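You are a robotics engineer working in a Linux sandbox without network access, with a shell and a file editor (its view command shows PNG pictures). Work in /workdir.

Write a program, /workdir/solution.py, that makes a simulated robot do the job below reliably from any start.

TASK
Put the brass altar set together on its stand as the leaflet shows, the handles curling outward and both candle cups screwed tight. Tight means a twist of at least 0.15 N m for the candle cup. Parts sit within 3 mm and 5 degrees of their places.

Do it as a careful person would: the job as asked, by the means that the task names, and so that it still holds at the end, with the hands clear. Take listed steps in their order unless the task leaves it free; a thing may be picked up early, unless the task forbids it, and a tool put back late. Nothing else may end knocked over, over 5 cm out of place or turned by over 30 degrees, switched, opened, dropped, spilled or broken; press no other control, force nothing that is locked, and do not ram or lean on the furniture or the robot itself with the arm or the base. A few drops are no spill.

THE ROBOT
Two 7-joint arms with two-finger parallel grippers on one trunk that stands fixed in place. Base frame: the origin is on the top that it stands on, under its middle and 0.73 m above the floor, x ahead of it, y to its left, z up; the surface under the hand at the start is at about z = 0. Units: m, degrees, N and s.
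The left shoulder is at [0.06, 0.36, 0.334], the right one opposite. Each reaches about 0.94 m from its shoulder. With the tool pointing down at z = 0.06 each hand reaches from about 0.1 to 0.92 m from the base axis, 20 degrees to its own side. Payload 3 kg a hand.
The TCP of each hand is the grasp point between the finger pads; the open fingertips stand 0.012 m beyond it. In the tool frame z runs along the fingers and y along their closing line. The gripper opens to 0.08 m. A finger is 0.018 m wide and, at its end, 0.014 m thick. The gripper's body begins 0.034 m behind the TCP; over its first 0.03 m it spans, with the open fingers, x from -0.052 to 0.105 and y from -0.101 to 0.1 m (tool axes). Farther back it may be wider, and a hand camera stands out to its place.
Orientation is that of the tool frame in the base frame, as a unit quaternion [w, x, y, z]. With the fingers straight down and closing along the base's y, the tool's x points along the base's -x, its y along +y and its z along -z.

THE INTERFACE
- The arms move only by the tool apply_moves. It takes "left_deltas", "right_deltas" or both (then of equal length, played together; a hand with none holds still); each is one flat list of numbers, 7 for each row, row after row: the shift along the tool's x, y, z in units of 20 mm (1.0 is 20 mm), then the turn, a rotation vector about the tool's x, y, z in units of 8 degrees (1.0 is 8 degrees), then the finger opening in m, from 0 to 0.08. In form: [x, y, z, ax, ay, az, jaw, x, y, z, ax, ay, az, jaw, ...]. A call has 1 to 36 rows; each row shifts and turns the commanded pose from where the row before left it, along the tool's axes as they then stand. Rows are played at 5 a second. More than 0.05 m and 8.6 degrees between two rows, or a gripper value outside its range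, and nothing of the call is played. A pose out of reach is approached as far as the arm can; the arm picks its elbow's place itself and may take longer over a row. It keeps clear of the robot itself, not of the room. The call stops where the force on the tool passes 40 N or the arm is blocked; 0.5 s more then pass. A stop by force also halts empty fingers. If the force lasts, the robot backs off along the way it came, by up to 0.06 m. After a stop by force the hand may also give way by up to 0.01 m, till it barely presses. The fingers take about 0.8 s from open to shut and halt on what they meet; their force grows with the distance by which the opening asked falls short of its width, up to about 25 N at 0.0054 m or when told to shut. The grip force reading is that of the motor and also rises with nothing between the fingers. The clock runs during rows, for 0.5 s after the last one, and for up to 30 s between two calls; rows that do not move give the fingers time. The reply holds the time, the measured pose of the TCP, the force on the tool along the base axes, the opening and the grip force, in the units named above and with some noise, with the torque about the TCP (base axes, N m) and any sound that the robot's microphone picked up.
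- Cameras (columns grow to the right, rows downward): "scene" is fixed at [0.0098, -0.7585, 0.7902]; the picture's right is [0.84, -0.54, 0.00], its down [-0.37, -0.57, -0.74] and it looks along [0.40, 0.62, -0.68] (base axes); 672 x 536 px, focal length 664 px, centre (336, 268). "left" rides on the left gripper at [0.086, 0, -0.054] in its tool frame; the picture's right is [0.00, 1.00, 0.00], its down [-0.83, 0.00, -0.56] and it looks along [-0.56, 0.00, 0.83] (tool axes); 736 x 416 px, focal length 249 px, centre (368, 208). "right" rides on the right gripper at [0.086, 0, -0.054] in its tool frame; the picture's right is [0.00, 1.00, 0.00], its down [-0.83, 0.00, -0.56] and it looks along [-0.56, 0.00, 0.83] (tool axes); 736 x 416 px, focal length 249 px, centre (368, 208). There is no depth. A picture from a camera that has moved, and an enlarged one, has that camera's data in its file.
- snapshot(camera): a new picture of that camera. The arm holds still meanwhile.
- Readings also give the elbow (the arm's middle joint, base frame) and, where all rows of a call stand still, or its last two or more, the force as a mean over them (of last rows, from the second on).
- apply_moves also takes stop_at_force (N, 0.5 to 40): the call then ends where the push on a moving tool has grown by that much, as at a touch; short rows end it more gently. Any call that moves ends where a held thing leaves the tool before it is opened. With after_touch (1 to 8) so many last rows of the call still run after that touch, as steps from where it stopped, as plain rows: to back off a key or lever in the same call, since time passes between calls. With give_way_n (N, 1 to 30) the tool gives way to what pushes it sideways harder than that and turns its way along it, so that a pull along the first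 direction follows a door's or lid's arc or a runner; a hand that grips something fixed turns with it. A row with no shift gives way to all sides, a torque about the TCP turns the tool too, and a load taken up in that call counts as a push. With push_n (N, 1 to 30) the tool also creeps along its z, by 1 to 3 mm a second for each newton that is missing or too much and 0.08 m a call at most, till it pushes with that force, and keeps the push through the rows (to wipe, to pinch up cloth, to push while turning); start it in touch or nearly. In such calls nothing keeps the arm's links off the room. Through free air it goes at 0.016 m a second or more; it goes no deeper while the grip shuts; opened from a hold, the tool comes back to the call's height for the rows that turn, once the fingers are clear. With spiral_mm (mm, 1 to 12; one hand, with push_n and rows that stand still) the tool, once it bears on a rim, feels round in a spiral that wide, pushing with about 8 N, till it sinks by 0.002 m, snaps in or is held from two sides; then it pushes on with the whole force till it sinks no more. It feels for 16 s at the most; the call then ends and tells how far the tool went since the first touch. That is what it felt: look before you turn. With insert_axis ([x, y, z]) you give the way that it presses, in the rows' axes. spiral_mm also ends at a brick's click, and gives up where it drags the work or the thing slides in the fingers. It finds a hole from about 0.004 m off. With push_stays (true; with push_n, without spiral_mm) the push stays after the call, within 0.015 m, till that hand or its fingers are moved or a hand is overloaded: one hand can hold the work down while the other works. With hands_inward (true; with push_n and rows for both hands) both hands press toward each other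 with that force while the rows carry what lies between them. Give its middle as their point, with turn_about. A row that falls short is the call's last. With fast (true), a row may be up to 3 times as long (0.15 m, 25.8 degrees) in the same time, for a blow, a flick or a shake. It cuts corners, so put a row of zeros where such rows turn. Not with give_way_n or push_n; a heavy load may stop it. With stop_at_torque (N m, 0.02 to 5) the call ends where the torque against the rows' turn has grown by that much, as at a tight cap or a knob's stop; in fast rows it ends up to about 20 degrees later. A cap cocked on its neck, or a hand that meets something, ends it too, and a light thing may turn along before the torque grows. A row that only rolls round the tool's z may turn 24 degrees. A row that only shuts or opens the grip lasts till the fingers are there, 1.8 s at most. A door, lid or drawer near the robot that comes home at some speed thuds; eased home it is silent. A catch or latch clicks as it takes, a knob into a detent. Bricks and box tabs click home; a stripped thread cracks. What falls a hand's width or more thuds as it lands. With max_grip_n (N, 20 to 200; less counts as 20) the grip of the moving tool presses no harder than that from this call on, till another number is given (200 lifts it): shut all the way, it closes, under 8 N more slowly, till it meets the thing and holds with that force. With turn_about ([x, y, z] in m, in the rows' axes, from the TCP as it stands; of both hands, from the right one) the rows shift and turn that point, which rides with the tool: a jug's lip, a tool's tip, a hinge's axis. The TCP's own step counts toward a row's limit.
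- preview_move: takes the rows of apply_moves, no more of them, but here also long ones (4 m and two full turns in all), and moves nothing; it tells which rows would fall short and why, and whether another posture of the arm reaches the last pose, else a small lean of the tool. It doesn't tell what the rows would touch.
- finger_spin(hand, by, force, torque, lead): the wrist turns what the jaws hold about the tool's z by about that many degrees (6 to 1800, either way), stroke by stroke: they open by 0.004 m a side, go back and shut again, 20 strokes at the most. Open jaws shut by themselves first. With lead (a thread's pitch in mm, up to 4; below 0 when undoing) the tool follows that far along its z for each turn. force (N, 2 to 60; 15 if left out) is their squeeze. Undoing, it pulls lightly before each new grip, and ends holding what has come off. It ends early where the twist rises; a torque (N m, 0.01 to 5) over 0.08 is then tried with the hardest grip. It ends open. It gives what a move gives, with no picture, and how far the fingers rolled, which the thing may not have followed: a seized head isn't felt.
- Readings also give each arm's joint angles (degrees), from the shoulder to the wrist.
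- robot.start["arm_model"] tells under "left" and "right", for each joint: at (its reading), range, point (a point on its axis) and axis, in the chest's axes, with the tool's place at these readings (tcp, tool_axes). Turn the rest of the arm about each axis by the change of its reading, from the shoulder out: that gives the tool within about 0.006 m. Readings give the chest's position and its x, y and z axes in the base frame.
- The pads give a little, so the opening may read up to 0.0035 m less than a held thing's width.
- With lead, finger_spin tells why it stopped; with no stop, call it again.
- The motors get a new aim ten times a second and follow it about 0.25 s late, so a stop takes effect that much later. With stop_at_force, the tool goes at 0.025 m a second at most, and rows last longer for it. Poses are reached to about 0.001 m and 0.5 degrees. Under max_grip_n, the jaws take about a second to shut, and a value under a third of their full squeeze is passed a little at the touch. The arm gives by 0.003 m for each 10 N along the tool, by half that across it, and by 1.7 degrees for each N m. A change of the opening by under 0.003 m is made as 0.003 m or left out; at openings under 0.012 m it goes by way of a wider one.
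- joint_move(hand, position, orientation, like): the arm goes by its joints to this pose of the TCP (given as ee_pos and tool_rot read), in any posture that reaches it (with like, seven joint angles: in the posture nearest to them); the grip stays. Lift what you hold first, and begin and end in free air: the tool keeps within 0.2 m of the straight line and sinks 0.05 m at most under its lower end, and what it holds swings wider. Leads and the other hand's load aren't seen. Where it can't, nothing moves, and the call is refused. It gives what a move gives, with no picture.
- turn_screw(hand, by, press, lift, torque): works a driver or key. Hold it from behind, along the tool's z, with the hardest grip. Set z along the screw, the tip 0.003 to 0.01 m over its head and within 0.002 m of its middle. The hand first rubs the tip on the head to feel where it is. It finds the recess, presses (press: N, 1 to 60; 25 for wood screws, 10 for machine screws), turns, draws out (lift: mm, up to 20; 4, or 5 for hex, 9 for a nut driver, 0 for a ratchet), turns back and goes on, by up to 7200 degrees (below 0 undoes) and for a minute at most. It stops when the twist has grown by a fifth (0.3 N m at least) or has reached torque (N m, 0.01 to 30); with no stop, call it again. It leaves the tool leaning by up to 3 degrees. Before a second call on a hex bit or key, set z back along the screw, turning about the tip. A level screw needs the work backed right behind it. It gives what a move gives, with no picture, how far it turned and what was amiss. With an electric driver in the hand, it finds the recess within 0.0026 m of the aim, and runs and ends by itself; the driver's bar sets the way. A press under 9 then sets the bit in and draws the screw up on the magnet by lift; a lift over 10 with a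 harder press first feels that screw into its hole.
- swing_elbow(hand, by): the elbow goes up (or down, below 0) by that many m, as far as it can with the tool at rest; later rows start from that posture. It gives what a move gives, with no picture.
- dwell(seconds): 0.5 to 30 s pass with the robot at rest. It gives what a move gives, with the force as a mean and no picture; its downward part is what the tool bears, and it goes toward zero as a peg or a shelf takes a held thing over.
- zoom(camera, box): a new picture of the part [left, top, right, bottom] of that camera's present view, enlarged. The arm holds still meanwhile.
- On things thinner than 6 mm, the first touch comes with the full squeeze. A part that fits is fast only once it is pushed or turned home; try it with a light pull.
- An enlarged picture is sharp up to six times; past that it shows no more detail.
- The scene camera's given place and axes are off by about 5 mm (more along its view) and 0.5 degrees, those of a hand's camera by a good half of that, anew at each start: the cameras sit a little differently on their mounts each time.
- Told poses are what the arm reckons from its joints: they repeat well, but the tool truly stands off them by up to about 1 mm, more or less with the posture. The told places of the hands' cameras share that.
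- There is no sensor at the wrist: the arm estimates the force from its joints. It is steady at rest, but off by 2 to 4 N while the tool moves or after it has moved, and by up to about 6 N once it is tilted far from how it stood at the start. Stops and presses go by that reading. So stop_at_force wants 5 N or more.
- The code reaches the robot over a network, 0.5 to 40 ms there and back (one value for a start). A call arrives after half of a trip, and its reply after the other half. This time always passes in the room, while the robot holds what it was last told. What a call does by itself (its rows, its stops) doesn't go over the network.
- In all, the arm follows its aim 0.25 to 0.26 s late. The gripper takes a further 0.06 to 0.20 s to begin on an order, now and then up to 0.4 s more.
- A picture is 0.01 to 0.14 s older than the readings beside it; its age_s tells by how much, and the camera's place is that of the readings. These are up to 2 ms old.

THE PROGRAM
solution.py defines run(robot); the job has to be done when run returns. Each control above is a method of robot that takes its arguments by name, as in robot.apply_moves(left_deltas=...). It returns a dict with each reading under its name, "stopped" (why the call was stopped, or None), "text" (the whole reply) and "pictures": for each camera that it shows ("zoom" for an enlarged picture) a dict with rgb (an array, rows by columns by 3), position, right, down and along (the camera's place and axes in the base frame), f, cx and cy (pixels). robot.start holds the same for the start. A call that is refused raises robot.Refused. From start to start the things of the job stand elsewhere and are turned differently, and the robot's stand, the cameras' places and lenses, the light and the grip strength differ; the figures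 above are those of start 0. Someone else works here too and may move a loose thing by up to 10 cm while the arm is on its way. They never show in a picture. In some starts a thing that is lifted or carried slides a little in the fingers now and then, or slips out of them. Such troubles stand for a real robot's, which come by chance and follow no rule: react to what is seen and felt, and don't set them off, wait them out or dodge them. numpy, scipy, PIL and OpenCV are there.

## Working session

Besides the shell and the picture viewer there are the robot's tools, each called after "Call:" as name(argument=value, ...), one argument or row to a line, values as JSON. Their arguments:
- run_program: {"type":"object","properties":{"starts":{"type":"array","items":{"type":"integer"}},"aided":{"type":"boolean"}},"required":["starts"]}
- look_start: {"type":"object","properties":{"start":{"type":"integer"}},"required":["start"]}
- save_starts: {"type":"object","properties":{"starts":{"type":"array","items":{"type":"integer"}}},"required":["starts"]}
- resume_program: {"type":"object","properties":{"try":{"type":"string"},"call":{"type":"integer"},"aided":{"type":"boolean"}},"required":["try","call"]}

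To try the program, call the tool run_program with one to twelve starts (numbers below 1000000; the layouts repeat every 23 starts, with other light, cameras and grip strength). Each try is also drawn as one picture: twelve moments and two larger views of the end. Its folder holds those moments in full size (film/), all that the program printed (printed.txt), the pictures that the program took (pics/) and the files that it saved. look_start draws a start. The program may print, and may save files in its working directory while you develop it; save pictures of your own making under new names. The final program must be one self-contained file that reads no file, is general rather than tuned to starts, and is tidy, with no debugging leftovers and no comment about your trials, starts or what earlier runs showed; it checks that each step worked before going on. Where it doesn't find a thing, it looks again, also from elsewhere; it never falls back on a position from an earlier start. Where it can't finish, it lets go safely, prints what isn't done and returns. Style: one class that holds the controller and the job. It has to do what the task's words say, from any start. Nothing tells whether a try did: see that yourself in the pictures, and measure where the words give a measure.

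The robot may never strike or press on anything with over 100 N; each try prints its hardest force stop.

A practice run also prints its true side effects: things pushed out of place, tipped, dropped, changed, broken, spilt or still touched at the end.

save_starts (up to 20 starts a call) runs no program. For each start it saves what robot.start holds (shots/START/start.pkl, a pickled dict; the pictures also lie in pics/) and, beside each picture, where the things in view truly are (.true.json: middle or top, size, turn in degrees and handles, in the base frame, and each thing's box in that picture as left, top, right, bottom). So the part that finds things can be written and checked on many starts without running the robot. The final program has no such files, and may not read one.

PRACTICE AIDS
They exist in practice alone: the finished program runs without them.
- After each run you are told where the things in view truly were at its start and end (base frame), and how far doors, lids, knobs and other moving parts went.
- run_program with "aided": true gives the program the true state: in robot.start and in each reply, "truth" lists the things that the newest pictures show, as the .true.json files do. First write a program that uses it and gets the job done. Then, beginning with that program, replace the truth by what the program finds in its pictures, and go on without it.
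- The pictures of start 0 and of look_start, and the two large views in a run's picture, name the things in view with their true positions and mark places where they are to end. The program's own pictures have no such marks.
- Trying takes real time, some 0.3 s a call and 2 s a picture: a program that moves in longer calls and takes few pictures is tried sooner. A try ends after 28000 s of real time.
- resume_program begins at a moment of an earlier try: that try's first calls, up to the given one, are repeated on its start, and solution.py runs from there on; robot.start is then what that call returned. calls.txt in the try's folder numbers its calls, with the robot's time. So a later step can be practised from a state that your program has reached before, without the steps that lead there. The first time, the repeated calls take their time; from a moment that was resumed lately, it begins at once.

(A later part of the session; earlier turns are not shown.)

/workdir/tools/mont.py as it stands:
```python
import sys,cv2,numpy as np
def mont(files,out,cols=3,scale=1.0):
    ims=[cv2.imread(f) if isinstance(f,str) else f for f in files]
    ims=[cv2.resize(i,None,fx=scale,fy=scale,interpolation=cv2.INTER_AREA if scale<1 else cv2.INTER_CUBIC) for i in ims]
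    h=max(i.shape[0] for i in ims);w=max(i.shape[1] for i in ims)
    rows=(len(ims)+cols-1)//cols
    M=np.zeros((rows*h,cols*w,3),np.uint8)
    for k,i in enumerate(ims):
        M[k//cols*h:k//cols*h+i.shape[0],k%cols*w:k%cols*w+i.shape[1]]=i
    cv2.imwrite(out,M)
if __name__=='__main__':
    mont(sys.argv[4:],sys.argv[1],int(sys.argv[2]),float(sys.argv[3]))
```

```bash
cd /workdir; ls; cmp solution.py final_v1.py && echo same; ls runs/037_start105; cat runs/037_start105/printed.txt; wc -l runs/037_start105/calls.txt; ls runs/037_start105/pics | wc -l
```

```text
__pycache__
build.sh
dev
final_v1.py
pics
runs
shots
solution.py
src
start0
tools
same
calls.txt
film
film.png
pics
printed.txt
solution.py
Not done: right cup, left candle, right candle
876 runs/037_start105/calls.txt
474
```

View /workdir/runs/037_start105/film.png

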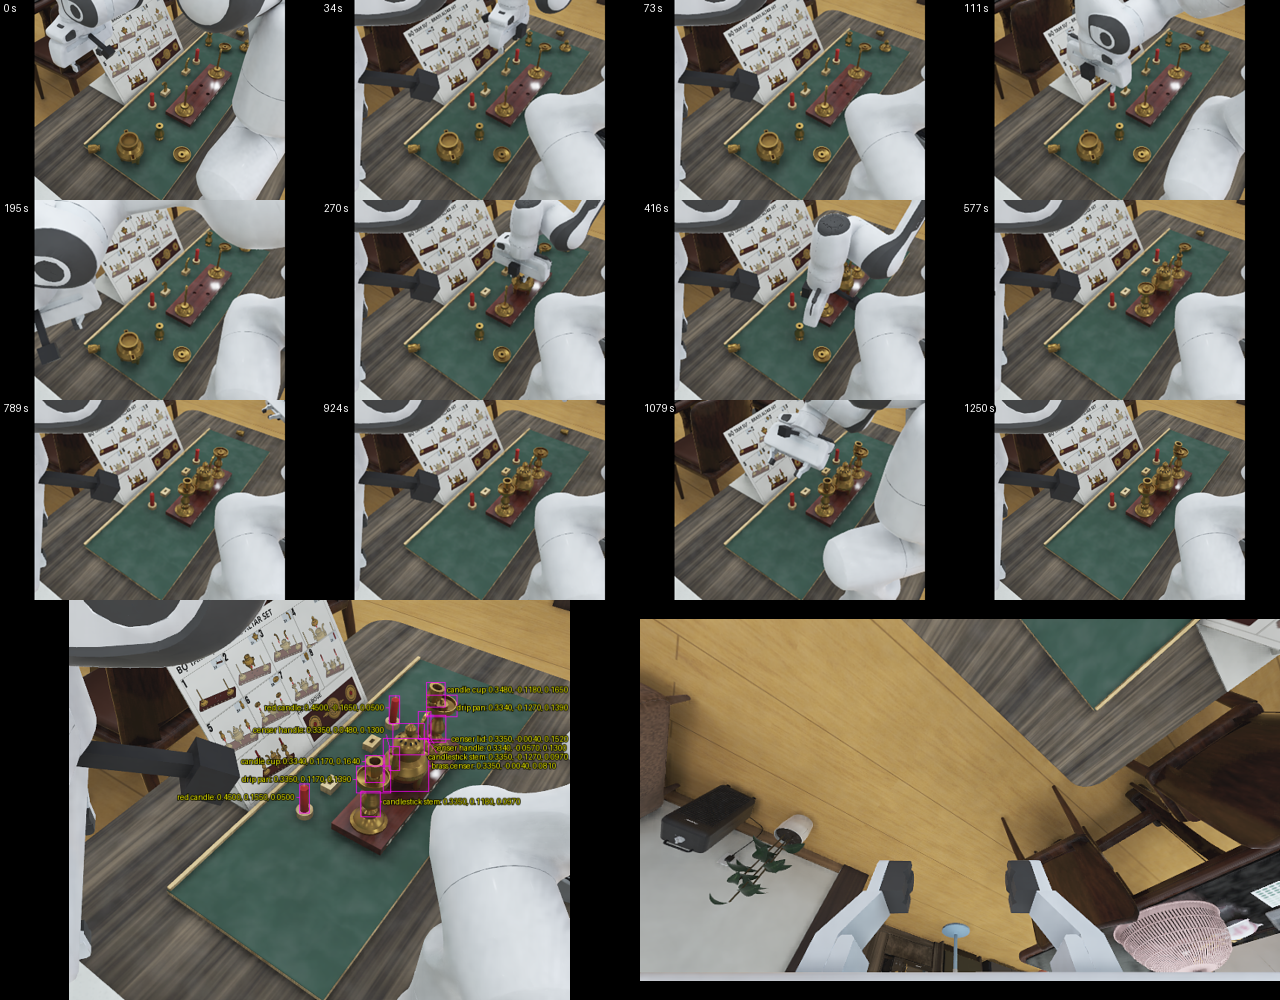

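```bash
cd /workdir; cat src/70_job.py
```

```text
    # ------------------------------------------------------------ the job

    def seated(self, kind, side):
        """The part of a kind that sits in the middle or on that side, or None; the stand itself is there too."""
        return next((thing for thing in self.things if thing["kind"] == kind and
                     (thing["side"] in (0, side) or kind == "stand")), None)

    def seat(self, kind, side):
        """The pose in which a part belongs."""
        base, height = SEATS[kind][:2]
        place = turn(Z, 90 - 90 * side) @ shift(0, EAR_Y, 0) if kind == "handle" else shift(0, side * ROD_Y, 0)
        return self.seated(base, side)["pose"] @ place @ shift(0, 0, height)

    def take_aim(self, kind, side, views):
        """Corrects the stand's place by what views show next to a seat; tells whether they agree with some place."""
        agree = True
        for mark in (self.seated(name, side) for name in SEATS[kind][3]):
            found = self.measure(mark, views, (0.002, 0.002, 0.001, 0.1, 0.1, 0.5))
            if found["count"] > 40 and found["match"] > 0.55 or found["count"] > 30 and found["match"] > 0.9:
                before, pose = mark["pose"], self.upright(mark, found["pose"])
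                move = pose @ inverse(before) if mark is self.stand else shift((pose - before)[:3, 3])
                if mark["side"]:
                    far_rod = self.seat("stem", -side)[:3, 3]
                    swing = heading(side * (pose[:3, 3] - far_rod)) - heading(side * (before[:3, 3] - far_rod))
                    move = about(pose[:3, 3], turn(Z, swing)) @ move
                self.move_stand(move)
                mark["pose"] = pose
                return True
            agree &= found["count"] <= 40
        return agree

    def push_home(self, thing, goal):
        """Lowers a held part into its seat, feeling for the way in if it lands on a rim; tells whether it sits."""
        hand, depth = thing["hand"], SEATS[thing["kind"]][2]
        tool = goal @ inverse(thing["grip"])
        self.creep(hand, tool, np.outer(depth + np.array([0.015, 0.008, 0.003]), Z), 10)
        height, felt = self.tool(hand)[2, 3] - tool[2, 3], False
        home = np.clip(0.15 * depth, 0.0025, 0.0045)
        for _ in range(7):
            start, before = self.tool(hand), height
            end, stride = (0.006, 0.004) if height > 0.015 else (-0.007, 0.0025)
            stopped = self.slide(hand, shift(0, 0, end - height) @ start, stride=stride, stop_at_force=10)
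            height = self.tool(hand)[2, 3] - tool[2, 3]
            self.show(hand, "pressed %s miss %s" % (((self.tool(hand) - tool)[:3, 3] * 1000).round(1), self.miss.round(1)))
            if not self.holds(hand) or height < (home if stopped else 0):
                return self.holds(hand) and bool(stopped)
            if before - height < 0.001:
                if felt or height > depth + 0.006:
                    self.bumps += not felt
                    break
                self.play(hand, [np.zeros(6)] * 3, push_n=9, spiral_mm=2.5, insert_axis=(-start[2, :3]).tolist())
                self.show(hand, "spiral %s %s" % ((self.tool(hand) - tool)[:3, 3] * 1000, self.state["text"].split("]]")[-1].replace("\n", " ")))
                height, felt = self.tool(hand)[2, 3] - tool[2, 3], True
                if height < home:
                    return self.holds(hand)
        return False

    def put_on(self, thing, side, way_up):
        """Sets a held part on its seat and lets go; tells whether it did."""
        hand, kind = thing["hand"], thing["kind"]
        rise, looked = SEATS[kind][2] + 0.025, False
        for _ in range(5):
            seat = self.seat(kind, side)
            goal, opening = self.carry_to(thing, seat @ way_up, rise, kind in ROUND)
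            if goal is None:
                return False
            points = self.skin(self.seated(SEATS[kind][3][0], side))
            points = points[np.linalg.norm((points - seat[:3, 3])[:, :2], axis=1) < (0.1 if side else 0.2)]
            view = self.photo(hand, np.r_[self.skin(thing), points])
            if not self.measure_grip(thing, view):
                continue
            if not self.take_aim(kind, side, [view]) and not looked:
                views = self.close_views(seat[:3, 3], 0.15 if kind == "censer" else 0.06, (30, 30, 45), [hand])
                looked = bool(views) and self.take_aim(kind, side, views)
                self.note("looked", looked, len(views))
                if not looked:
                    self.relocate_stand()
                continue
            goal = self.seat(kind, side) @ inverse(seat) @ goal
            if self.push_home(thing, goal):
                self.let_go(thing, opening)
                return True
            above = (goal @ inverse(thing["grip"]) - self.tool(hand))[2, 3] + rise
            self.slide(hand, shift(0, 0, above) @ self.tool(hand), stride=0.01)
            if not self.holds(hand):
                return False
            if self.over_felt(thing):
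                self.measure_grip(thing, self.photo(hand, self.skin(thing)))
            looked = False
        return False

    def check_seat(self, thing, side, felt=True):
        """Looks whether a part is in its place, askew there or gone, and notes which. If it was felt to sit there,
        it is taken to be there unless the pictures show otherwise."""
        kind, hand = thing["kind"], self.working
        seat = self.seat(kind, side)
        released = thing["pose"]
        thing.update(pose=seat, side=side)

        def in_place(pose):
            offset, slack = (pose - seat)[:3, 3], 2 if kind == "cup" else 1
            return (np.linalg.norm(offset[:2]) < 0.004 and abs(offset[2]) < 0.0025 * slack
                    and (lean(pose) if kind in ROUND else apart(pose, seat)[1]) < 5 * slack)

        found = self.measure(thing, [self.photo(hand, self.skin(thing))], (0.0015, 0.0015, 0.001, 1, 1, 2))
        if found["count"] < 60 or found["match"] < 0.65 or not in_place(found["pose"]):
            views = self.close_views(self.middle(thing), 0.07, (35, 45, 45), [hand])
            found = self.measure(thing, views, (0.0015, 0.0015, 0.001, 1, 1, 2))
            for view in views:
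                view["blind"] = self.blind(view, self.others(thing))
            thing["doubtful"] = True
            self.tried = []
            rise = shift(0, 0, min(SEATS[kind][2], 0.015) / 2)
            other = max((self.trial(kind, pose, views) for pose in (released, rise @ seat, rise @ rise @ seat)),
                        key=lambda trial: trial["match"])
            filled, seen, _ = self.filling(kind, seat, views)
            thing["doubtful"] = False
            self.note("askew?", "%.2f" % other["match"], other["count"], (other["pose"] - seat)[:3, 3] * 1000, "lean %.1f" % lean(other["pose"]), "fill %.2f" % (filled / seen))
            if other["match"] > max(0.55, found["match"] + 0.15) and other["count"] > 40:
                found = other
                if not in_place(found["pose"]):
                    thing.update(pose=found["pose"], side=None)
            elif found["match"] < 0.45 and (filled < 0.55 * seen - 1e-6 or not felt):
                self.note("not there", kind)
                self.forget(thing)
                return False
        if thing["side"] is not None and found["match"] > 0.6 and in_place(found["pose"]):
            thing["pose"] = self.upright(thing, found["pose"])
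        self.note("seat", kind, thing["side"], (thing["pose"] - seat)[:3, 3] * 1000, "lean %.1f" % lean(found["pose"]))
        return thing["side"] is not None

    def bring(self, thing, side):
        """Takes a part to its seat or a step toward it; tells whether there was a way to try.

        A pan that lies upside down goes onto its rod as it is, since only there can a hand take it from the side.
        """
        if self.under_leaflet(thing["kind"], thing["pose"]) and self.pull_clear(thing):
            return True
        over = thing["kind"] == "pan" and lean(thing["pose"]) > 90 and thing["pose"][2, 3] < ROD_TOP / 2
        way_up = FLIPPED if over else UPRIGHT
        seat = self.seat(thing["kind"], side) @ way_up
        way = self.plan(thing, seat)
        if way is None:
            return self.pull_clear(thing)
        station, pose, grips = way
        if self.take(thing, station, grips):
            hand = thing["hand"]
            if pose is seat and self.put_on(thing, side, way_up):
                if not over:
                    self.check_seat(thing, side)
            elif self.holds(hand):
                self.put_aside(thing, [] if pose is seat else [pose])
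        return True

    def fit_part(self, kind, side):
        """Brings a part of this kind to its seat; tells whether it sits there."""
        self.failures, self.alarms = [], []
        passed = 0
        for _ in range(12):
            if self.seated(kind, side) or self.bumps > MOST_BUMPS:
                break
            self.settle_doubts()
            seat = self.seat(kind, side)
            if self.missing() != self.lost or not self.loose(kind):
                if kind in self.missing() and self.check_seat(self.add(kind, seat), side, felt=False):
                    break
                self.search()
            candidates = sorted(self.loose(kind), key=lambda thing: np.linalg.norm(self.middle(thing) - seat[:3, 3]))
            if passed >= len(candidates):
                break
            thing = self.inspect(candidates[passed])
            if thing is not None and thing["kind"] == kind and not self.audit([self.photo(self.working)]):
                passed += not self.bring(thing, side)
        return self.seated(kind, side) is not None

    def spin(self, hand, degrees):
        """Turns a cup with the fingers till it is tight or has turned so far; tells whether it came tight."""
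        way, to_go = float(np.sign(degrees)), abs(degrees)
        while to_go > 10:
            reply = self.call("finger_spin", hand=hand, by=way * min(to_go, 1800), force=15, torque=TWIST,
                              lead=way * PITCH)
            self.show(hand, "spun %s " % reply.get("fingers rolled") + reply["text"].split("]]")[-1].replace("\n", " "))
            if reply["stopped"]:
                return "torque asked for" in reply["stopped"]
            to_go -= max(abs(reply["fingers rolled"]), 90)
        return False

    def tighten(self, side):
        """Screws down the cup that stands on a rod; tells whether it is home and tight."""
        cup = self.seated("cup", side)
        home = self.stand["pose"] @ shift(0, side * ROD_Y, CUP_HOME)
        cocked = False
        for _ in range(3):
            station = self.station(cup, cup["pose"], 0.05, GRIPS["cup"]["styles"] == 0)
            ways = [way[1:] for way in self.best_grips("cup", station, station) if np.isfinite(way[0])]
            chosen = self.approach(cup, station, ways)
            if chosen is None:
                if self.check_seat(cup, side):
                    continue
                return False
            hand, number = chosen
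            if cocked:
                self.spin(hand, -400)
            tight = self.spin(hand, 2800)
            self.set_jaw(hand, station["openings"][number])
            self.slide(hand, self.tool(hand) @ STANDOFF, stride=0.012)
            cup["pose"] = shift(0, 0, 0.0015) @ home
            views = self.close_views(self.middle(cup), 0.04, (20, 25), [hand])
            found = self.measure(cup, views, (0.002, 0.002, 0.003, 2, 2, 2))
            high = found["match"] > 0.6 and found["pose"][2, 3] > home[2, 3] + 0.002
            if tight and not high:
                cup["pose"] = home
                return True
            cocked = tight
        return False

    def assemble(self, steps):
        """Works through the steps in their order, taking each off the list once it is done."""
        while steps:
            kind, side = steps[0]
            self.note("=======", kind, side)
            if not any(self.fit_part(kind, side) and (kind != "cup" or self.tighten(side)) for _ in range(2)):
                return
            steps.pop(0)

    def upset(self):
        """The steps of the loosely fitted parts on top that no longer sit in their places."""
        self.note("======= review")
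        return [(kind, side) for kind, side in STEPS if kind in ("handle", "lid", "candle")
                and not self.check_seat(self.seated(kind, side), side)]

    def run(self):
        steps = list(STEPS)
        try:
            if self.survey():
                self.assemble(steps)
            if not steps:
                steps = self.upset()
                self.assemble(steps)
        except self.robot.Refused as refusal:
            print("A move was refused:", refusal)
        for hand in HANDS:
            if self.holds(hand):
                self.put_aside(self.load[hand])
        for hand in HANDS:
            self.work_with(hand)
        names = [{1: "left ", 0: "", -1: "right "}[side] + kind for kind, side in steps]
        print("Not done: " + ", ".join(names) if names else "The altar set is assembled.")
```

```bash
cd /workdir; head -3 runs/037_start105/calls.txt | cut -c1-200; awk '$0 ~ /./' runs/037_start105/calls.txt | sed -n '560,876p' | cut -c1-60 | awk '{printf "%s | ", $0; if (NR%4==0) print ""}' | head -90
```

```text
1 1.3 s apply_moves
2 2.7 s apply_moves
3 4.3 s joint_move
560 846.7 s joint_move | 561 846.7 s snapshot | 562 847.8 s joint_move | 563 849.1 s joint_move | 
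564 850.6 s joint_move | 565 850.6 s snapshot | 566 853.4 s joint_move | 567 854.6 s joint_move | 
568 854.6 s zoom | 569 856.1 s joint_move | 570 857.6 s joint_move | 571 857.7 s zoom | 
572 859.3 s joint_move | 573 860.9 s joint_move | 574 862.5 s joint_move | 575 862.5 s zoom | 
576 864.5 s joint_move | 577 865.9 s joint_move | 578 865.9 s zoom | 579 867.4 s joint_move | 
580 868.8 s joint_move | 581 868.8 s zoom | 582 870.5 s joint_move | 583 872.1 s joint_move | 
584 873.7 s joint_move | 585 873.7 s zoom | 586 874.2 s snapshot | 587 877.4 s apply_moves | 
588 878.9 s joint_move | 589 880.5 s joint_move | 590 882.0 s joint_move | 591 883.5 s joint_move | 
592 885.2 s joint_move | 593 886.4 s apply_moves | 594 886.4 s zoom | 595 886.4 s snapshot | 
596 887.6 s apply_moves | 597 889.7 s apply_moves | 598 890.9 s apply_moves | 599 892.0 s apply_moves | 
600 893.1 s apply_moves | 601 894.4 s apply_moves | 602 894.4 s zoom | 603 895.9 s joint_move | 
604 897.2 s joint_move | 605 898.5 s joint_move | 606 898.5 s zoom | 607 899.7 s joint_move | 
608 899.7 s zoom | 609 901.9 s joint_move | 610 904.1 s joint_move | 611 904.1 s zoom | 
612 905.9 s joint_move | 613 907.2 s joint_move | 614 907.3 s snapshot | 615 908.6 s joint_move | 
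616 909.8 s joint_move | 617 909.8 s snapshot | 618 912.1 s joint_move | 619 914.3 s joint_move | 
620 916.5 s joint_move | 621 916.5 s snapshot | 622 918.9 s joint_move | 623 921.3 s joint_move | 
624 921.3 s snapshot | 625 922.5 s joint_move | 626 923.7 s joint_move | 627 923.7 s snapshot | 
628 926.0 s joint_move | 629 927.4 s joint_move | 630 927.4 s snapshot | 631 929.2 s joint_move | 
632 930.6 s joint_move | 633 931.9 s joint_move | 634 931.9 s snapshot | 635 935.0 s joint_move | 
636 936.4 s joint_move | 637 936.4 s zoom | 638 938.0 s joint_move | 639 939.7 s joint_move | 
640 939.7 s zoom | 641 941.5 s joint_move | 642 943.2 s joint_move | 643 944.9 s joint_move | 
644 945.8 s joint_move | 645 945.8 s zoom | 646 947.3 s joint_move | 647 949.0 s joint_move | 
648 949.0 s zoom | 649 950.6 s joint_move | 650 952.1 s joint_move | 651 952.1 s zoom | 
652 953.8 s joint_move | 653 955.4 s joint_move | 654 957.0 s joint_move | 655 957.0 s zoom | 
656 957.5 s snapshot | 657 960.9 s apply_moves | 658 962.4 s joint_move | 659 963.9 s joint_move | 
660 965.4 s joint_move | 661 967.0 s joint_move | 662 968.5 s joint_move | 663 969.6 s apply_moves | 
664 969.6 s zoom | 665 969.7 s snapshot | 666 970.9 s apply_moves | 667 972.9 s apply_moves | 
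668 974.1 s apply_moves | 669 975.2 s apply_moves | 670 976.8 s apply_moves | 671 978.5 s apply_moves | 
672 978.6 s zoom | 673 981.5 s joint_move | 674 983.9 s joint_move | 675 984.9 s joint_move | 
676 984.9 s zoom | 677 985.8 s apply_moves | 678 986.6 s apply_moves | 679 987.4 s apply_moves | 
680 989.5 s apply_moves | 681 990.8 s apply_moves | 682 992.9 s joint_move | 683 992.9 s zoom | 
684 995.1 s joint_move | 685 996.3 s joint_move | 686 997.2 s joint_move | 687 997.3 s zoom | 
688 999.0 s apply_moves | 689 999.8 s apply_moves | 690 1000.5 s apply_moves | 691 1002.5 s apply_moves | 
692 1003.7 s apply_moves | 693 1005.4 s apply_moves | 694 1005.4 s zoom | 695 1006.8 s joint_move | 
696 1008.2 s joint_move | 697 1009.5 s joint_move | 698 1009.6 s zoom | 699 1011.8 s joint_move | 
700 1013.8 s joint_move | 701 1013.9 s zoom | 702 1016.1 s joint_move | 703 1018.2 s joint_move | 
704 1018.2 s zoom | 705 1020.2 s joint_move | 706 1021.9 s joint_move | 707 1023.5 s joint_move | 
708 1024.2 s apply_moves | 709 1026.0 s joint_move | 710 1028.4 s joint_move | 711 1030.0 s joint_move | 
712 1031.9 s apply_moves | 713 1031.9 s zoom | 714 1032.0 s zoom | 715 1033.2 s joint_move | 
716 1034.4 s joint_move | 717 1034.4 s zoom | 718 1036.7 s joint_move | 719 1036.7 s zoom | 
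720 1039.2 s joint_move | 721 1041.7 s joint_move | 722 1041.7 s zoom | 723 1042.0 s zoom | 
724 1043.5 s joint_move | 725 1043.5 s zoom | 726 1046.3 s joint_move | 727 1046.3 s zoom | 
728 1048.8 s joint_move | 729 1051.2 s joint_move | 730 1051.2 s zoom | 731 1053.0 s joint_move | 
732 1054.5 s joint_move | 733 1054.5 s snapshot | 734 1057.0 s joint_move | 735 1059.3 s joint_move | 
736 1059.3 s snapshot | 737 1061.7 s joint_move | 738 1063.9 s joint_move | 739 1066.1 s joint_move | 
740 1066.1 s snapshot | 741 1068.6 s joint_move | 742 1070.9 s joint_move | 743 1071.0 s snapshot | 
744 1072.2 s joint_move | 745 1073.4 s joint_move | 746 1073.4 s snapshot | 747 1074.7 s joint_move | 
748 1076.7 s joint_move | 749 1076.7 s snapshot | 750 1078.5 s joint_move | 751 1079.8 s joint_move | 
752 1081.1 s joint_move | 753 1082.4 s joint_move | 754 1083.3 s joint_move | 755 1083.3 s snapshot | 
756 1085.9 s joint_move | 757 1087.5 s joint_move | 758 1089.0 s joint_move | 759 1091.2 s joint_move | 
760 1092.6 s joint_move | 761 1094.8 s joint_move | 762 1094.8 s snapshot | 763 1096.9 s joint_move | 
764 1098.1 s joint_move | 765 1098.1 s snapshot | 766 1100.4 s joint_move | 767 1102.6 s joint_move | 
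768 1104.8 s joint_move | 769 1104.8 s snapshot | 770 1107.3 s joint_move | 771 1109.6 s joint_move | 
772 1109.6 s snapshot | 773 1110.9 s joint_move | 774 1112.0 s joint_move | 775 1112.1 s snapshot | 
776 1113.8 s joint_move | 777 1115.2 s joint_move | 778 1115.2 s snapshot | 779 1116.2 s joint_move | 
780 1117.6 s joint_move | 781 1119.0 s joint_move | 782 1119.0 s snapshot | 783 1122.6 s joint_move | 
784 1124.0 s joint_move | 785 1124.0 s snapshot | 786 1125.6 s joint_move | 787 1127.8 s joint_move | 
788 1127.8 s snapshot | 789 1130.0 s joint_move | 790 1132.1 s joint_move | 791 1134.3 s joint_move | 
792 1134.3 s snapshot | 793 1136.9 s joint_move | 794 1139.4 s joint_move | 795 1139.4 s snapshot | 
796 1141.1 s joint_move | 797 1142.8 s joint_move | 798 1142.9 s snapshot | 799 1144.5 s joint_move | 
800 1145.8 s joint_move | 801 1145.8 s snapshot | 802 1148.1 s joint_move | 803 1149.5 s joint_move | 
804 1149.6 s snapshot | 805 1152.7 s joint_move | 806 1154.2 s joint_move | 807 1156.0 s joint_move | 
808 1158.3 s joint_move | 809 1160.0 s joint_move | 810 1160.0 s snapshot | 811 1162.5 s joint_move | 
812 1162.5 s snapshot | 813 1165.0 s joint_move | 814 1167.2 s joint_move | 815 1169.5 s joint_move | 
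816 1169.5 s snapshot | 817 1171.7 s joint_move | 818 1173.9 s joint_move | 819 1173.9 s snapshot | 
820 1175.4 s joint_move | 821 1175.4 s snapshot | 822 1177.0 s joint_move | 823 1178.7 s joint_move | 
824 1178.7 s snapshot | 825 1179.7 s joint_move | 826 1181.3 s joint_move | 827 1182.1 s joint_move | 
828 1182.2 s snapshot | 829 1184.7 s joint_move | 830 1186.2 s joint_move | 831 1188.0 s joint_move | 
832 1188.0 s snapshot | 833 1189.5 s joint_move | 834 1191.0 s joint_move | 835 1191.0 s snapshot | 
836 1193.2 s joint_move | 837 1195.4 s joint_move | 838 1197.5 s joint_move | 839 1197.5 s snapshot | 
840 1200.1 s joint_move | 841 1202.6 s joint_move | 842 1202.6 s snapshot | 843 1204.2 s joint_move | 
844 1204.2 s snapshot | 845 1206.9 s joint_move | 846 1207.0 s snapshot | 847 1208.6 s joint_move | 
848 1210.3 s joint_move | 849 1210.3 s snapshot | 850 1213.3 s joint_move | 851 1215.6 s joint_move | 
852 1217.8 s joint_move | 853 1219.4 s joint_move | 854 1221.5 s joint_move | 855 1221.5 s snapshot | 
856 1223.2 s joint_move | 857 1223.3 s snapshot | 858 1226.4 s joint_move | 859 1228.6 s joint_move | 
860 1230.8 s joint_move | 861 1230.9 s snapshot | 862 1233.1 s joint_move | 863 1235.2 s joint_move | 
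864 1235.2 s snapshot | 865 1236.7 s joint_move | 866 1236.8 s snapshot | 867 1238.4 s joint_move | 
868 1239.9 s joint_move | 869 1239.9 s snapshot | 870 1240.9 s joint_move | 871 1242.2 s joint_move | 
872 1243.5 s joint_move | 873 1243.5 s snapshot | 874 1247.1 s joint_move | 875 1248.5 s joint_move | 
876 1249.9 s joint_move | 
```

```bash
cd /workdir; ls runs/037_start105/pics | awk -F_ '{print}' | grep png | tail -125 | head -75 | tr '\n' ' '; cat runs/037_start105/pics/$(ls runs/037_start105/pics | grep json | tail -60 | head -1) | head -c 600; cat tools/lg.py
```

```text
457_zoom.png 458_right.png 470_zoom.png 471_left.png 478_zoom.png 482_zoom.png 491_zoom.png 494_zoom.png 497_zoom.png 500_zoom.png 501_left.png 506_zoom.png 507_left.png 515_zoom.png 520_zoom.png 529_zoom.png 540_zoom.png 541_right.png 553_zoom.png 555_zoom.png 558_zoom.png 562_zoom.png 566_zoom.png 567_right.png 574_zoom.png 575_right.png 582_zoom.png 586_zoom.png 588_zoom.png 591_zoom.png 594_right.png 597_right.png 602_right.png 605_right.png 608_right.png 611_right.png 615_right.png 618_zoom.png 621_zoom.png 625_zoom.png 628_zoom.png 631_zoom.png 635_zoom.png 636_right.png 645_zoom.png 646_right.png 653_zoom.png 657_zoom.png 659_zoom.png 662_zoom.png 665_right.png 668_right.png 672_right.png 675_right.png 679_right.png 682_right.png 686_right.png 689_zoom.png 692_zoom.png 697_zoom.png 700_zoom.png 703_zoom.png 707_zoom.png 708_right.png 716_zoom.png 717_right.png 725_zoom.png 729_zoom.png 736_zoom.png 740_zoom.png 747_zoom.png 751_zoom.png 754_zoom.png 757_zoom.png 767_zoom.png {"position": [0.2543, -0.5281, 0.1138], "right": [-0.1018, 0.9948, -0.0042], "down": [0.644, 0.0692, 0.7619], "along": [0.7582, 0.0748, -0.6477], "f": 248.8, "cx": 368.0, "cy": 208.0, "age_s": 0.073}import pickle,glob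,cv2,numpy as np,sys
sys.path.insert(0,'/workdir/tools')
from mont import mont
def load(n=None,st='*'):
    d=sorted(glob.glob('/workdir/runs/*'))[-1] if n is None else glob.glob('/workdir/runs/%03d_start%s'%(n,st))[0]
    L=pickle.load(open(d+'/log.pkl','rb'))
    for e in L:
        if e['pic']['rgb'].ndim<3: e['pic']['rgb']=cv2.imdecode(e['pic']['rgb'],1)
    return L
def img(e):
    im=np.ascontiguousarray(e['pic']['rgb'][...,::-1]); 
    cv2.putText(im,e['tag'],(5,18),0,0.6,(0,255,255),1); return im
if __name__=='__main__':
    # lg.py run start t0 t1 [cols scale]
    a=sys.argv; L=load(int(a[1]),a[2])
    mont([img(e) for e in L if float(a[3])<=e['read']['time']<=float(a[4])],'/workdir/pics/m1.png',int(a[5]) if len(a)>5 else 4,float(a[6]) if len(a)>6 else .5)
```

```bash
cd /workdir; cat src/60_handle.py
```

```text
    # ------------------------------------------------------------ choosing grips

    def stances(self, thing, tools, widths, rise, hands=HANDS):
        """For tool poses at which a part is taken or let go: the opening, and for each hand a cost and a posture.

        The hand must be free to leave such a pose backward, and upward by the rise. The cost is infinite where it
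        is not, and where the hand has failed to get there.
        """
        penalty = np.full(len(tools), np.inf)
        openings = np.zeros(len(tools))
        ways = [tools @ shift(0, 0, share * STANDOFF[2, 3]) for share in (0, 0.33, 0.67, 1)]
        ways += [shift(0, 0, share * rise) @ tools for share in (0.33, 0.67, 1)]
        for slack, extra in ((0.018, 0.0), (0.01, 0.7), (0.006, 2.0)):
            for width in np.unique(widths):
                balls = hand_balls(min(OPEN, width + slack))
                balls[FINGER_BALLS:, 3] += 0.003
                some = np.flatnonzero((widths == width) & (tools[:, 2, 2] < 0.1) & (penalty > extra))
                gap = np.full(len(some), 0.04)
                for way in ways:
                    if len(some):
                        gap = np.minimum(gap, self.gaps(carry(way[some], balls[:, :3]), balls[:, 3], [thing]))
                        some, gap = some[gap > 0.0008], gap[gap > 0.0008]
                cost = extra + 1.5 * np.clip(1 - gap / 0.008, 0, 1) ** 2
                some, cost = some[cost < penalty[some]], cost[cost < penalty[some]]
                penalty[some], openings[some] = cost, min(OPEN, width + slack)
        found = dict(openings=openings)
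        for hand in hands:
            costs, best = np.full(len(tools), np.inf), np.zeros((len(tools), 7))
            found[hand] = costs, best
            wrists = np.linalg.norm(tools[:, :3, 3] - 0.2 * tools[:, :3, 2] - self.arms[hand]["points"][1], axis=1)
            some = np.flatnonzero(np.isfinite(penalty) & (wrists < 0.85))
            index, joints = self.postures(hand, tools[some]) if len(some) else ([], [])
            if not len(index):
                continue
            index = some[index]
            cost = penalty[index]
            for way, weight in ((ways[0], 1.0), (ways[3], 0.25), (ways[-1], 0.25)):
                near, reached = self.solve(hand, way[index], joints, rounds=6)
                gap = self.link_gaps(hand, near, alone=True)
                cost = cost + weight * (self.strain(hand, near) + 2 * np.clip(1 - gap / 0.04, 0, 1))
                cost[~reached | (gap < 0.01)] = np.inf
            order = np.argsort(-cost)
            costs[index[order]], best[index[order]] = cost[order], joints[order]
            for tool in (tool for arm, tool in self.failures if arm == hand):
                differences = np.linalg.norm((tools - tool)[:, :3], axis=1)
                costs[(differences < (0.2, 0.2, 0.2, 0.015)).all(1)] = np.inf
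        return found

    def station(self, thing, pose, rise, wanted, any_heading=False):
        """A place where a part is taken or put down, with the stances of the wanted ones of its grips there."""
        grips = GRIPS[thing["kind"]]
        tools = pose @ grips["tools"]
        tools[~wanted, :3, :3] = np.eye(3)
        return dict(self.stances(thing, tools, grips["widths"], rise), pose=pose, any_heading=any_heading)

    def best_grips(self, kind, start, end):
        """The costs, hands and numbers of the grips that serve best to bring a part from one station to another."""
        grips = GRIPS[kind]
        styles = np.unique(grips["styles"], return_inverse=True)[1]
        ranked = []
        for hand in HANDS:
            after = end[hand][0]
            if end["any_heading"]:
                after = ndimage.minimum(after, styles, np.arange(styles.max() + 1))[styles]
            total = start[hand][0] + after + grips["costs"] + 0.2 * (hand != self.working)
            ranked += [(total[i], hand, i) for i in np.argsort(total)[:3]]
        return sorted(ranked)

    def free_spots(self, thing, count):
        """Roomy points on the board, away from each other."""
        points = carry(self.board, self.grid((0.035, 0, 0), (0.11, 0.38), 0.02).reshape(-1, 3))
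        room = np.full(len(points), 0.12)
        for other in self.others(thing):
            if other["kind"] not in ("board", "furniture", "leaflet", "mast", "stand"):
                local = carry(inverse(other["pose"]), points + 0.01 * Z)
                room = np.minimum(room, outside(other["kind"], local))
        reach = np.min([np.linalg.norm((points - self.arms[hand]["points"][0])[:, :2], axis=1) for hand in HANDS], 0)
        worth = room + 0.3 * np.minimum(reach, 0.4) - 0.03 * np.linalg.norm(points - self.middle(thing), axis=1)
        worth[room < np.linalg.norm(SOLIDS[thing["kind"]]["half"][:2]) + 0.015] = -np.inf
        spots = []
        while len(spots) < count and np.isfinite(worth.max()):
            spots.append(points[worth.argmax()])
            worth[np.linalg.norm(points - spots[-1], axis=1) < 0.07] = -np.inf
        return spots

    def rests(self, thing, tilt, count):
        """Poses in which a part can be left at a tilt on free spots."""
        kind = thing["kind"]
        roll = -heading(-thing["pose"][2]) if kind == "censer" and lean(thing["pose"]) > 45 else 0
        turns = [turn(Z, angle) @ turn(Y, tilt) @ turn(Z, roll) @ shift(-SOLIDS[kind]["middle"])
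                 for angle in (range(0, 360, 45) if tilt else [0])]
        return [shift(spot - lowest(kind, turned) * Z) @ turned for spot in self.free_spots(thing, count)
                for turned in turns]

    def clearing(self, thing):
        """How far a part has to rise to be clear of what is around it."""
        rises = np.array([0.06, 0.09, 0.12])
        gaps = self.gaps(self.skin(thing) + rises[:, None, None] * Z, np.zeros(1), [thing])
        return rises[(gaps > 0.012).argmax()]

    def plan(self, thing, seat):
        """The first leg of the easiest way to bring a part to its seat, with new grips on free spots if need be:
        the station where it is, the pose where that leg ends and the grips to try; or None."""
        kind = thing["kind"]
        grips = GRIPS[kind]
        for rank in (SPARE, WEAK):
            wanted = grips["ranks"] < rank
            stations = [self.station(thing, thing["pose"], self.clearing(thing), wanted)]
            takes = np.isfinite(np.minimum(*(stations[0][hand][0] for hand in HANDS)))
            if not takes.any():
                continue
            if kind in ROUND:
                wanted = (grips["ranks"] < SPARE) | np.isin(grips["styles"], grips["styles"][takes])
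            end = self.station(thing, seat, SEATS[kind][2] + 0.025, wanted, kind in ROUND)
            stages = [(0, 0, 4.5), *((tilt, 3, 20) for tilt in LAYING_TILTS[kind]), (0, 0, np.inf)]
            for tilt, count, enough in stages:
                stations += [self.station(thing, pose, 0.05, wanted, kind in ROUND or not tilt)
                             for pose in self.rests(thing, tilt, count)]
                legs = np.array([[self.best_grips(kind, a, b)[0][0] + 2.5 for b in stations] for a in stations])
                costs = np.array([self.best_grips(kind, a, end)[0][0] for a in stations])
                direct = costs[0]
                for _ in range(2):
                    costs = np.minimum(costs, (legs + costs).min(1))
                self.note("plan", kind, rank, len(stations), "%.1f %.1f" % (direct, costs[0]))
                if costs[0] < enough:
                    after = end if direct <= costs[0] else stations[(legs[0] + costs).argmin()]
                    ranked = self.best_grips(kind, stations[0], after)
                    return stations[0], after["pose"], [way[1:] for way in ranked if np.isfinite(way[0])]
        return None

    # ------------------------------------------------------------ taking and putting down

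    def skin(self, thing):
        pose = self.tool(thing["hand"]) @ thing["grip"] if thing["hand"] else thing["pose"]
        return carry(pose, SOLIDS[thing["kind"]]["skin"])

    def measure(self, thing, views, doubt):
        """The fit of a thing that stands about where it is thought to."""
        found = self.fit(thing["kind"], thing["pose"], self.prepare(views, thing), doubt)
        self.note("measure", thing["kind"], "%.2f" % found["match"], found["count"], (found["pose"] - thing["pose"])[:3, 3] * 1000, "%.1f" % apart(thing["pose"], found["pose"])[1])
        return found

    def find_in_hand(self, thing, view):
        """The best fit of a held part that may have slid in the fingers or swung about their closing line."""
        kind, view = thing["kind"], self.prepare([view], thing)[0]
        tint = (2 * self.colour(view, kind) - 1) * (view["hidden"] == 0)
        poses = [shift(x, 0, z) @ about(PINCH, turn(Y, angle)) @ thing["grip"]
                 for x, z, angle in product((-0.007, 0, 0.007), (-0.007, 0, 0.007, 0.014), range(-120, 121, 12))]
        poses.sort(key=lambda pose: -tint[self.paint(view, kind, pose) > 0].sum())
        fits = [self.fit(kind, pose, [view], (0.003, 0.002, 0.003, 4, 8, 4), PINCH) for pose in poses[:12]]
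        return max(fits, key=lambda found: found["match"] * min(found["count"], 100))

    def measure_grip(self, thing, view):
        """Measures how a part sits in the fingers, or doubts it where it isn't seen; tells whether it stayed put."""
        views = self.prepare([view], thing)
        found = self.fit(thing["kind"], thing["grip"], views, (0.001, 0.001, 0.001, 0.5, 0.3, 0.5), PINCH)
        steps = [np.eye(4)]
        if found["match"] < 0.7:
            steps += [shift(x, 0, z) for x in (-0.006, 0, 0.006) for z in (-0.006, 0, 0.006, 0.012)]
            steps += [about(PINCH, turn(Y, angle)) for angle in (-30, -15, 15, 30)]
        for i, step in enumerate(steps):
            doubt = (0.003, 0.001, 0.003, 2, 8, 2) if i else (0.001, 0.001, 0.001, 1, 3, 1)
            other = self.fit(thing["kind"], step @ thing["grip"], views, doubt, PINCH)
            if other["count"] > 35 and other["match"] > max(found["match"] + (0.15 if i else 0.04), 0.65):
                found = other
        if found["match"] < 0.35 and found["count"] > 60:
            found = self.find_in_hand(thing, self.photo(thing["hand"]))
            thing["doubtful"] = found["match"] < 0.55 or found["count"] < 35
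        self.note("in hand", thing["kind"], "%.2f" % found["match"], found["count"], "foot", (found["pose"] - thing["grip"])[:3, 3] * 1000, Rotation.from_matrix((found["pose"] @ inverse(thing["grip"]))[:3, :3]).as_rotvec(degrees=True), "w", self.width(thing["hand"]))
        distance, angle = apart(thing["grip"], found["pose"])
        if found["match"] < 0.55 or found["count"] < 25:
            return not thing["doubtful"]
        thing["grip"] = found["pose"]
        return distance < 0.006 and angle < 6

    def creep(self, hand, goal, offsets, force):
        """Nears a pose by way of offsets from it, making up for half of each miss; ends at a touch."""
        start = self.tool(hand)
        for offset in offsets:
            station = shift(offset) @ goal
            if self.slide(hand, station, stride=0.01, start=start, stop_at_force=force):
                return
            miss = inverse(station) @ self.tool(hand)
            self.miss = (self.tool(hand) - station)[:3, 3] * 1000
            start = station @ nudge(np.r_[miss[:3, 3], Rotation.from_matrix(miss[:3, :3]).as_rotvec()] / 2)

    def approach(self, thing, station, ways):
        """Brings open fingers around a part; gives the hand and the number of its grip, or None."""
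        for hand, number in ways:
            grip = GRIPS[thing["kind"]]["tools"][number]
            joints = self.solve(hand, (thing["pose"] @ grip @ STANDOFF)[None], [station[hand][1][number]])[0][0]
            if not self.work_with(hand):
                continue
            self.set_jaw(hand, max(station["openings"][number], self.jaw[hand]))
            if self.travel(hand, joints):
                break
            self.failures.append((hand, thing["pose"] @ grip))
        else:
            return None
        self.note("approach", thing["kind"], hand, GRIPS[thing["kind"]]["styles"][number], "open", station["openings"][number], "cost %.1f" % station[hand][0][number])
        self.set_jaw(hand, OPEN)
        found = self.measure(thing, [self.photo(hand, self.skin(thing))], (0.002, 0.002, 0.001, 0.7, 0.7, 2))
        if found["count"] > 25 and found["match"] < 0.45 or self.audit([self.photo(hand)]):
            return None
        if found["count"] > 25:
            thing["pose"] = found["pose"] if lean(thing["pose"]) else self.upright(thing, found["pose"])
        self.set_jaw(hand, station["openings"][number])
        goal = thing["pose"] @ grip
        self.creep(hand, goal, STANDOFF[2, 3] * goal[:3, 2] * np.array([[0.45], [0.2], [0]]), 10)
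        self.note("at grip", self.state["stopped"], (inverse(goal) @ self.tool(hand))[:3, 3] * 1000)
        if apart(goal, self.tool(hand))[0] > 0.003:
            self.failures.append((hand, goal))
            self.slide(hand, goal @ STANDOFF, stride=0.012)
            return None
        return hand, number

    def upright(self, thing, pose):
        """A pose with the place and the heading of the given one, and no lean."""
        middle = SOLIDS[thing["kind"]]["middle"]
        return shift(carry(pose, middle[None])[0]) @ turn(Z, heading(pose[:3, 0])) @ shift(-middle)

    def grasp(self, thing, station, ways):
        """Shuts the fingers on a part; gives the opening to let go with, or None."""
        chosen = self.approach(thing, station, ways)
        if chosen is None:
            return None
        hand, number = chosen
        width = GRIPS[thing["kind"]]["widths"][number]
        if not max(width - 0.007, 0.002) < self.set_jaw(hand, 0) < width + 0.003:
            self.show(hand, "wrong width")
            self.set_jaw(hand, station["openings"][number])
            self.slide(hand, self.tool(hand) @ STANDOFF, stride=0.012)
            return None
        thing.update(hand=hand, grip=inverse(self.tool(hand)) @ thing["pose"], width=self.width(hand), holder=None)
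        self.load[hand] = thing
        return station["openings"][number]

    def take(self, thing, station, ways):
        """Grips a part and lifts it; tells whether it is held well. One that slides is put back at once."""
        rise = self.clearing(thing)
        if self.grasp(thing, station, ways) is None:
            return False
        hand = thing["hand"]
        self.slide(hand, shift(0, 0, rise) @ self.tool(hand), stride=0.01)
        self.show(hand, "lifted")
        if self.holds_well(hand):
            self.measure_grip(thing, self.photo(hand, self.skin(thing)))
        elif self.holds(hand):
            self.lower(thing)
        return self.holds(hand)

    def slideways(self, thing):
        """The ways (as rows of moves) in which a part can slide over what it lies on, with their costs."""
        middle, skin = self.middle(thing), self.skin(thing) + 0.004 * Z
        low, high = TABLE if skin[:, 2].min() < BOARD else FELT
        found = []
        for distance, bearing, angle in product((0.04, 0.07, 0.1), range(0, 360, 30), (0, -40, 40, -80, 80)):
            step = distance * turn(Z, bearing)[:3, 0]
            way = np.array([shift(share * step) @ about(middle, turn(Z, share ** 2 * angle))
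                            for share in np.linspace(0, 1, 7)])
            gaps = self.gaps(carry(way, skin), np.zeros(1), [thing])
            places = carry(inverse(self.board) @ way, middle[None])[:, 0, :2]
            margins = np.minimum(np.minimum(places - low, high - places).min(1), 0.08)
            if gaps.min() > min(gaps[0], 0.003) - 0.0005 and margins.min() > margins[0] - 0.001:
                found.append((10 * distance + abs(angle) / 60 - 25 * margins[-1], way))
        return sorted(found, key=lambda entry: entry[0])

    def under_leaflet(self, kind, pose):
        """Tells whether a part reaches in under the leaflet, which stands like a tent."""
        return outside("leaflet", carry(inverse(self.leaflet["pose"]) @ pose, SOLIDS[kind]["skin"])).min() < -0.008

    def pull_clear(self, thing):
        """Slides a part that can't be lifted as it lies to where it can; tells whether there was a way to try."""
        kind, pose = thing["kind"], thing["pose"]
        ranks = GRIPS[kind]["ranks"]
        here = self.station(thing, pose, 0, ranks <= WEAK)
        free = np.isfinite(np.minimum(*(here[hand][0] for hand in HANDS)))
        options = []
        for cost, way in self.slideways(thing)[:60] if free.any() else ():
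            there = self.station(thing, way[-1] @ pose, 0.06, ranks < SPARE)
            cost += self.best_grips(kind, there, there)[0][0]
            if np.isfinite(cost) and not self.under_leaflet(kind, way[-1] @ pose):
                stations = [self.station(thing, move @ pose, 0, free) for move in way[2::2]]
                worst = {hand: [np.max([station[hand][0] for station in stations], 0)] for hand in HANDS}
                ranked = [entry for entry in self.best_grips(kind, here, {**there, **worst}) if np.isfinite(entry[0])]
                options += [(cost + ranked[0][0], way, ranked)] if ranked else []
            if len(options) > 5:
                break
        if not options:
            return False
        _, way, ranked = min(options, key=lambda option: option[0])
        self.note("pull", kind, len(options), (carry(way[-1], self.middle(thing)[None])[0] - self.middle(thing)) * 1000, "%.0f" % heading(way[-1][:3, 0]))
        opening = self.grasp(thing, here, [entry[1:] for entry in ranked])
        if opening is not None:
            hand = thing["hand"]
            stations = way @ self.tool(hand)
            for start, goal in zip(stations, stations[1:]):
                if self.slide(hand, goal, stride=0.005, start=start, stop_at_force=18) or not self.holds(hand):
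                    break
            self.show(hand, "pulled %s" % ((self.tool(hand) - stations[-1])[:3, 3] * 1000))
            if self.holds(hand):
                self.let_go(thing, opening)
        return True

    def holds(self, hand):
        """Tells whether the hand still has its part; one that has slipped out is forgotten."""
        if self.load[hand] is not None and self.width(hand) < 0.002:
            self.note("LOST", self.load[hand]["kind"])
            self.forget(self.load[hand])
            self.load[hand] = None
        return self.load[hand] is not None

    def holds_well(self, hand):
        """Tells whether the hand still has its part by about the place where it took it."""
        thing = self.load[hand]
        return self.holds(hand) and abs(self.width(hand) - thing["width"]) < 0.005 and not thing["doubtful"]

    def carry_to(self, thing, goal, rise, any_heading):
        """Brings a held part over its place; gives the place as it is headed there and the opening to let go with."""
        hand = thing["hand"]
        aligned = heading(inverse(thing["grip"])[:3, 1]) - 90
        goals = np.array([goal @ turn(Z, angle - aligned) for angle in FINE] if any_heading else [goal])
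        tools = goals @ inverse(thing["grip"])
        found = self.stances(thing, tools, np.full(len(tools), self.width(hand) + 0.002), rise, [hand])
        costs, joints = found[hand]
        costs = costs + np.abs(joints - self.joints(hand)).sum(1) / 600
        self.note("carry", "%.1f" % costs.min())
        for i in np.argsort(costs)[:min(4, np.isfinite(costs).sum())]:
            above = self.solve(hand, (shift(0, 0, rise) @ tools[i])[None], [joints[i]])[0][0]
            arrived = self.holds_well(hand) and self.travel(hand, above)
            if not self.holds_well(hand):
                break
            if arrived:
                return goals[i], found["openings"][i]
            self.failures.append((hand, tools[i]))
        return None, None

    def let_go(self, thing, opening):
        hand = thing["hand"]
        thing.update(pose=self.tool(hand) @ thing["grip"], hand=None, grip=None)
        self.load[hand] = None
        self.set_jaw(hand, opening)
        self.slide(hand, self.tool(hand) @ STANDOFF, stride=0.012)

    def set_down(self, thing, pose):
        """Leaves a held part in a pose on the board; tells whether it did."""
        hand = thing["hand"]
        for _ in range(3):
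            goal, opening = self.carry_to(thing, pose, 0.05, thing["kind"] in ROUND or not lean(pose))
            if goal is None:
                return False
            if self.measure_grip(thing, self.photo(hand, self.skin(thing))):
                tool = goal @ inverse(thing["grip"])
                self.creep(hand, tool, np.outer((0.008, -0.004), Z), 7)
                self.show(hand, "set down %s" % ((self.tool(hand) - tool)[:3, 3] * 1000))
                if self.holds(hand):
                    self.let_go(thing, opening)
                    return True
        return False

    def lower(self, thing):
        """Lowers a held part straight down till it or the hand is on the board, and lets go."""
        hand = thing["hand"]
        balls = hand_balls(self.width(hand))
        height = (carry(self.tool(hand), balls[:, :3])[:, 2] - balls[:, 3]).min() - BOARD - 0.002
        self.slide(hand, shift(0, 0, -height) @ self.tool(hand), stride=0.005, stop_at_force=6)
        self.show(hand, "lowered")
        if self.holds(hand):
            self.let_go(thing, min(OPEN, max(self.width(hand), thing["width"]) + 0.015))
            thing.update(pose=shift(0, 0, BOARD - lowest(thing["kind"], thing["pose"])) @ thing["pose"], doubtful=True)

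    def over_felt(self, thing):
        """Brings a held part over a free spot of the board; tells whether it is there."""
        hand = thing["hand"]
        over = self.tool(hand)
        goals = [shift(spot - over[:3, 3] + (0, 0, height)) @ over for spot in self.free_spots(thing, 4)
                 for height in (0.15, 0.22)]
        return bool(goals) and self.reach(hand, goals) is not None and self.holds(hand)

    def put_aside(self, thing, first=()):
        """Leaves a held part on the board: as planned, else as it can, else as it hangs."""
        hand = thing["hand"]
        poses = [*first, *(pose for tilt in LAYING_TILTS[thing["kind"]] for pose in self.rests(thing, tilt, 4))]
        if not any(self.holds_well(hand) and self.set_down(thing, pose) for pose in poses) and self.holds(hand):
            self.over_felt(thing)
            if self.holds(hand):
                self.lower(thing)
```

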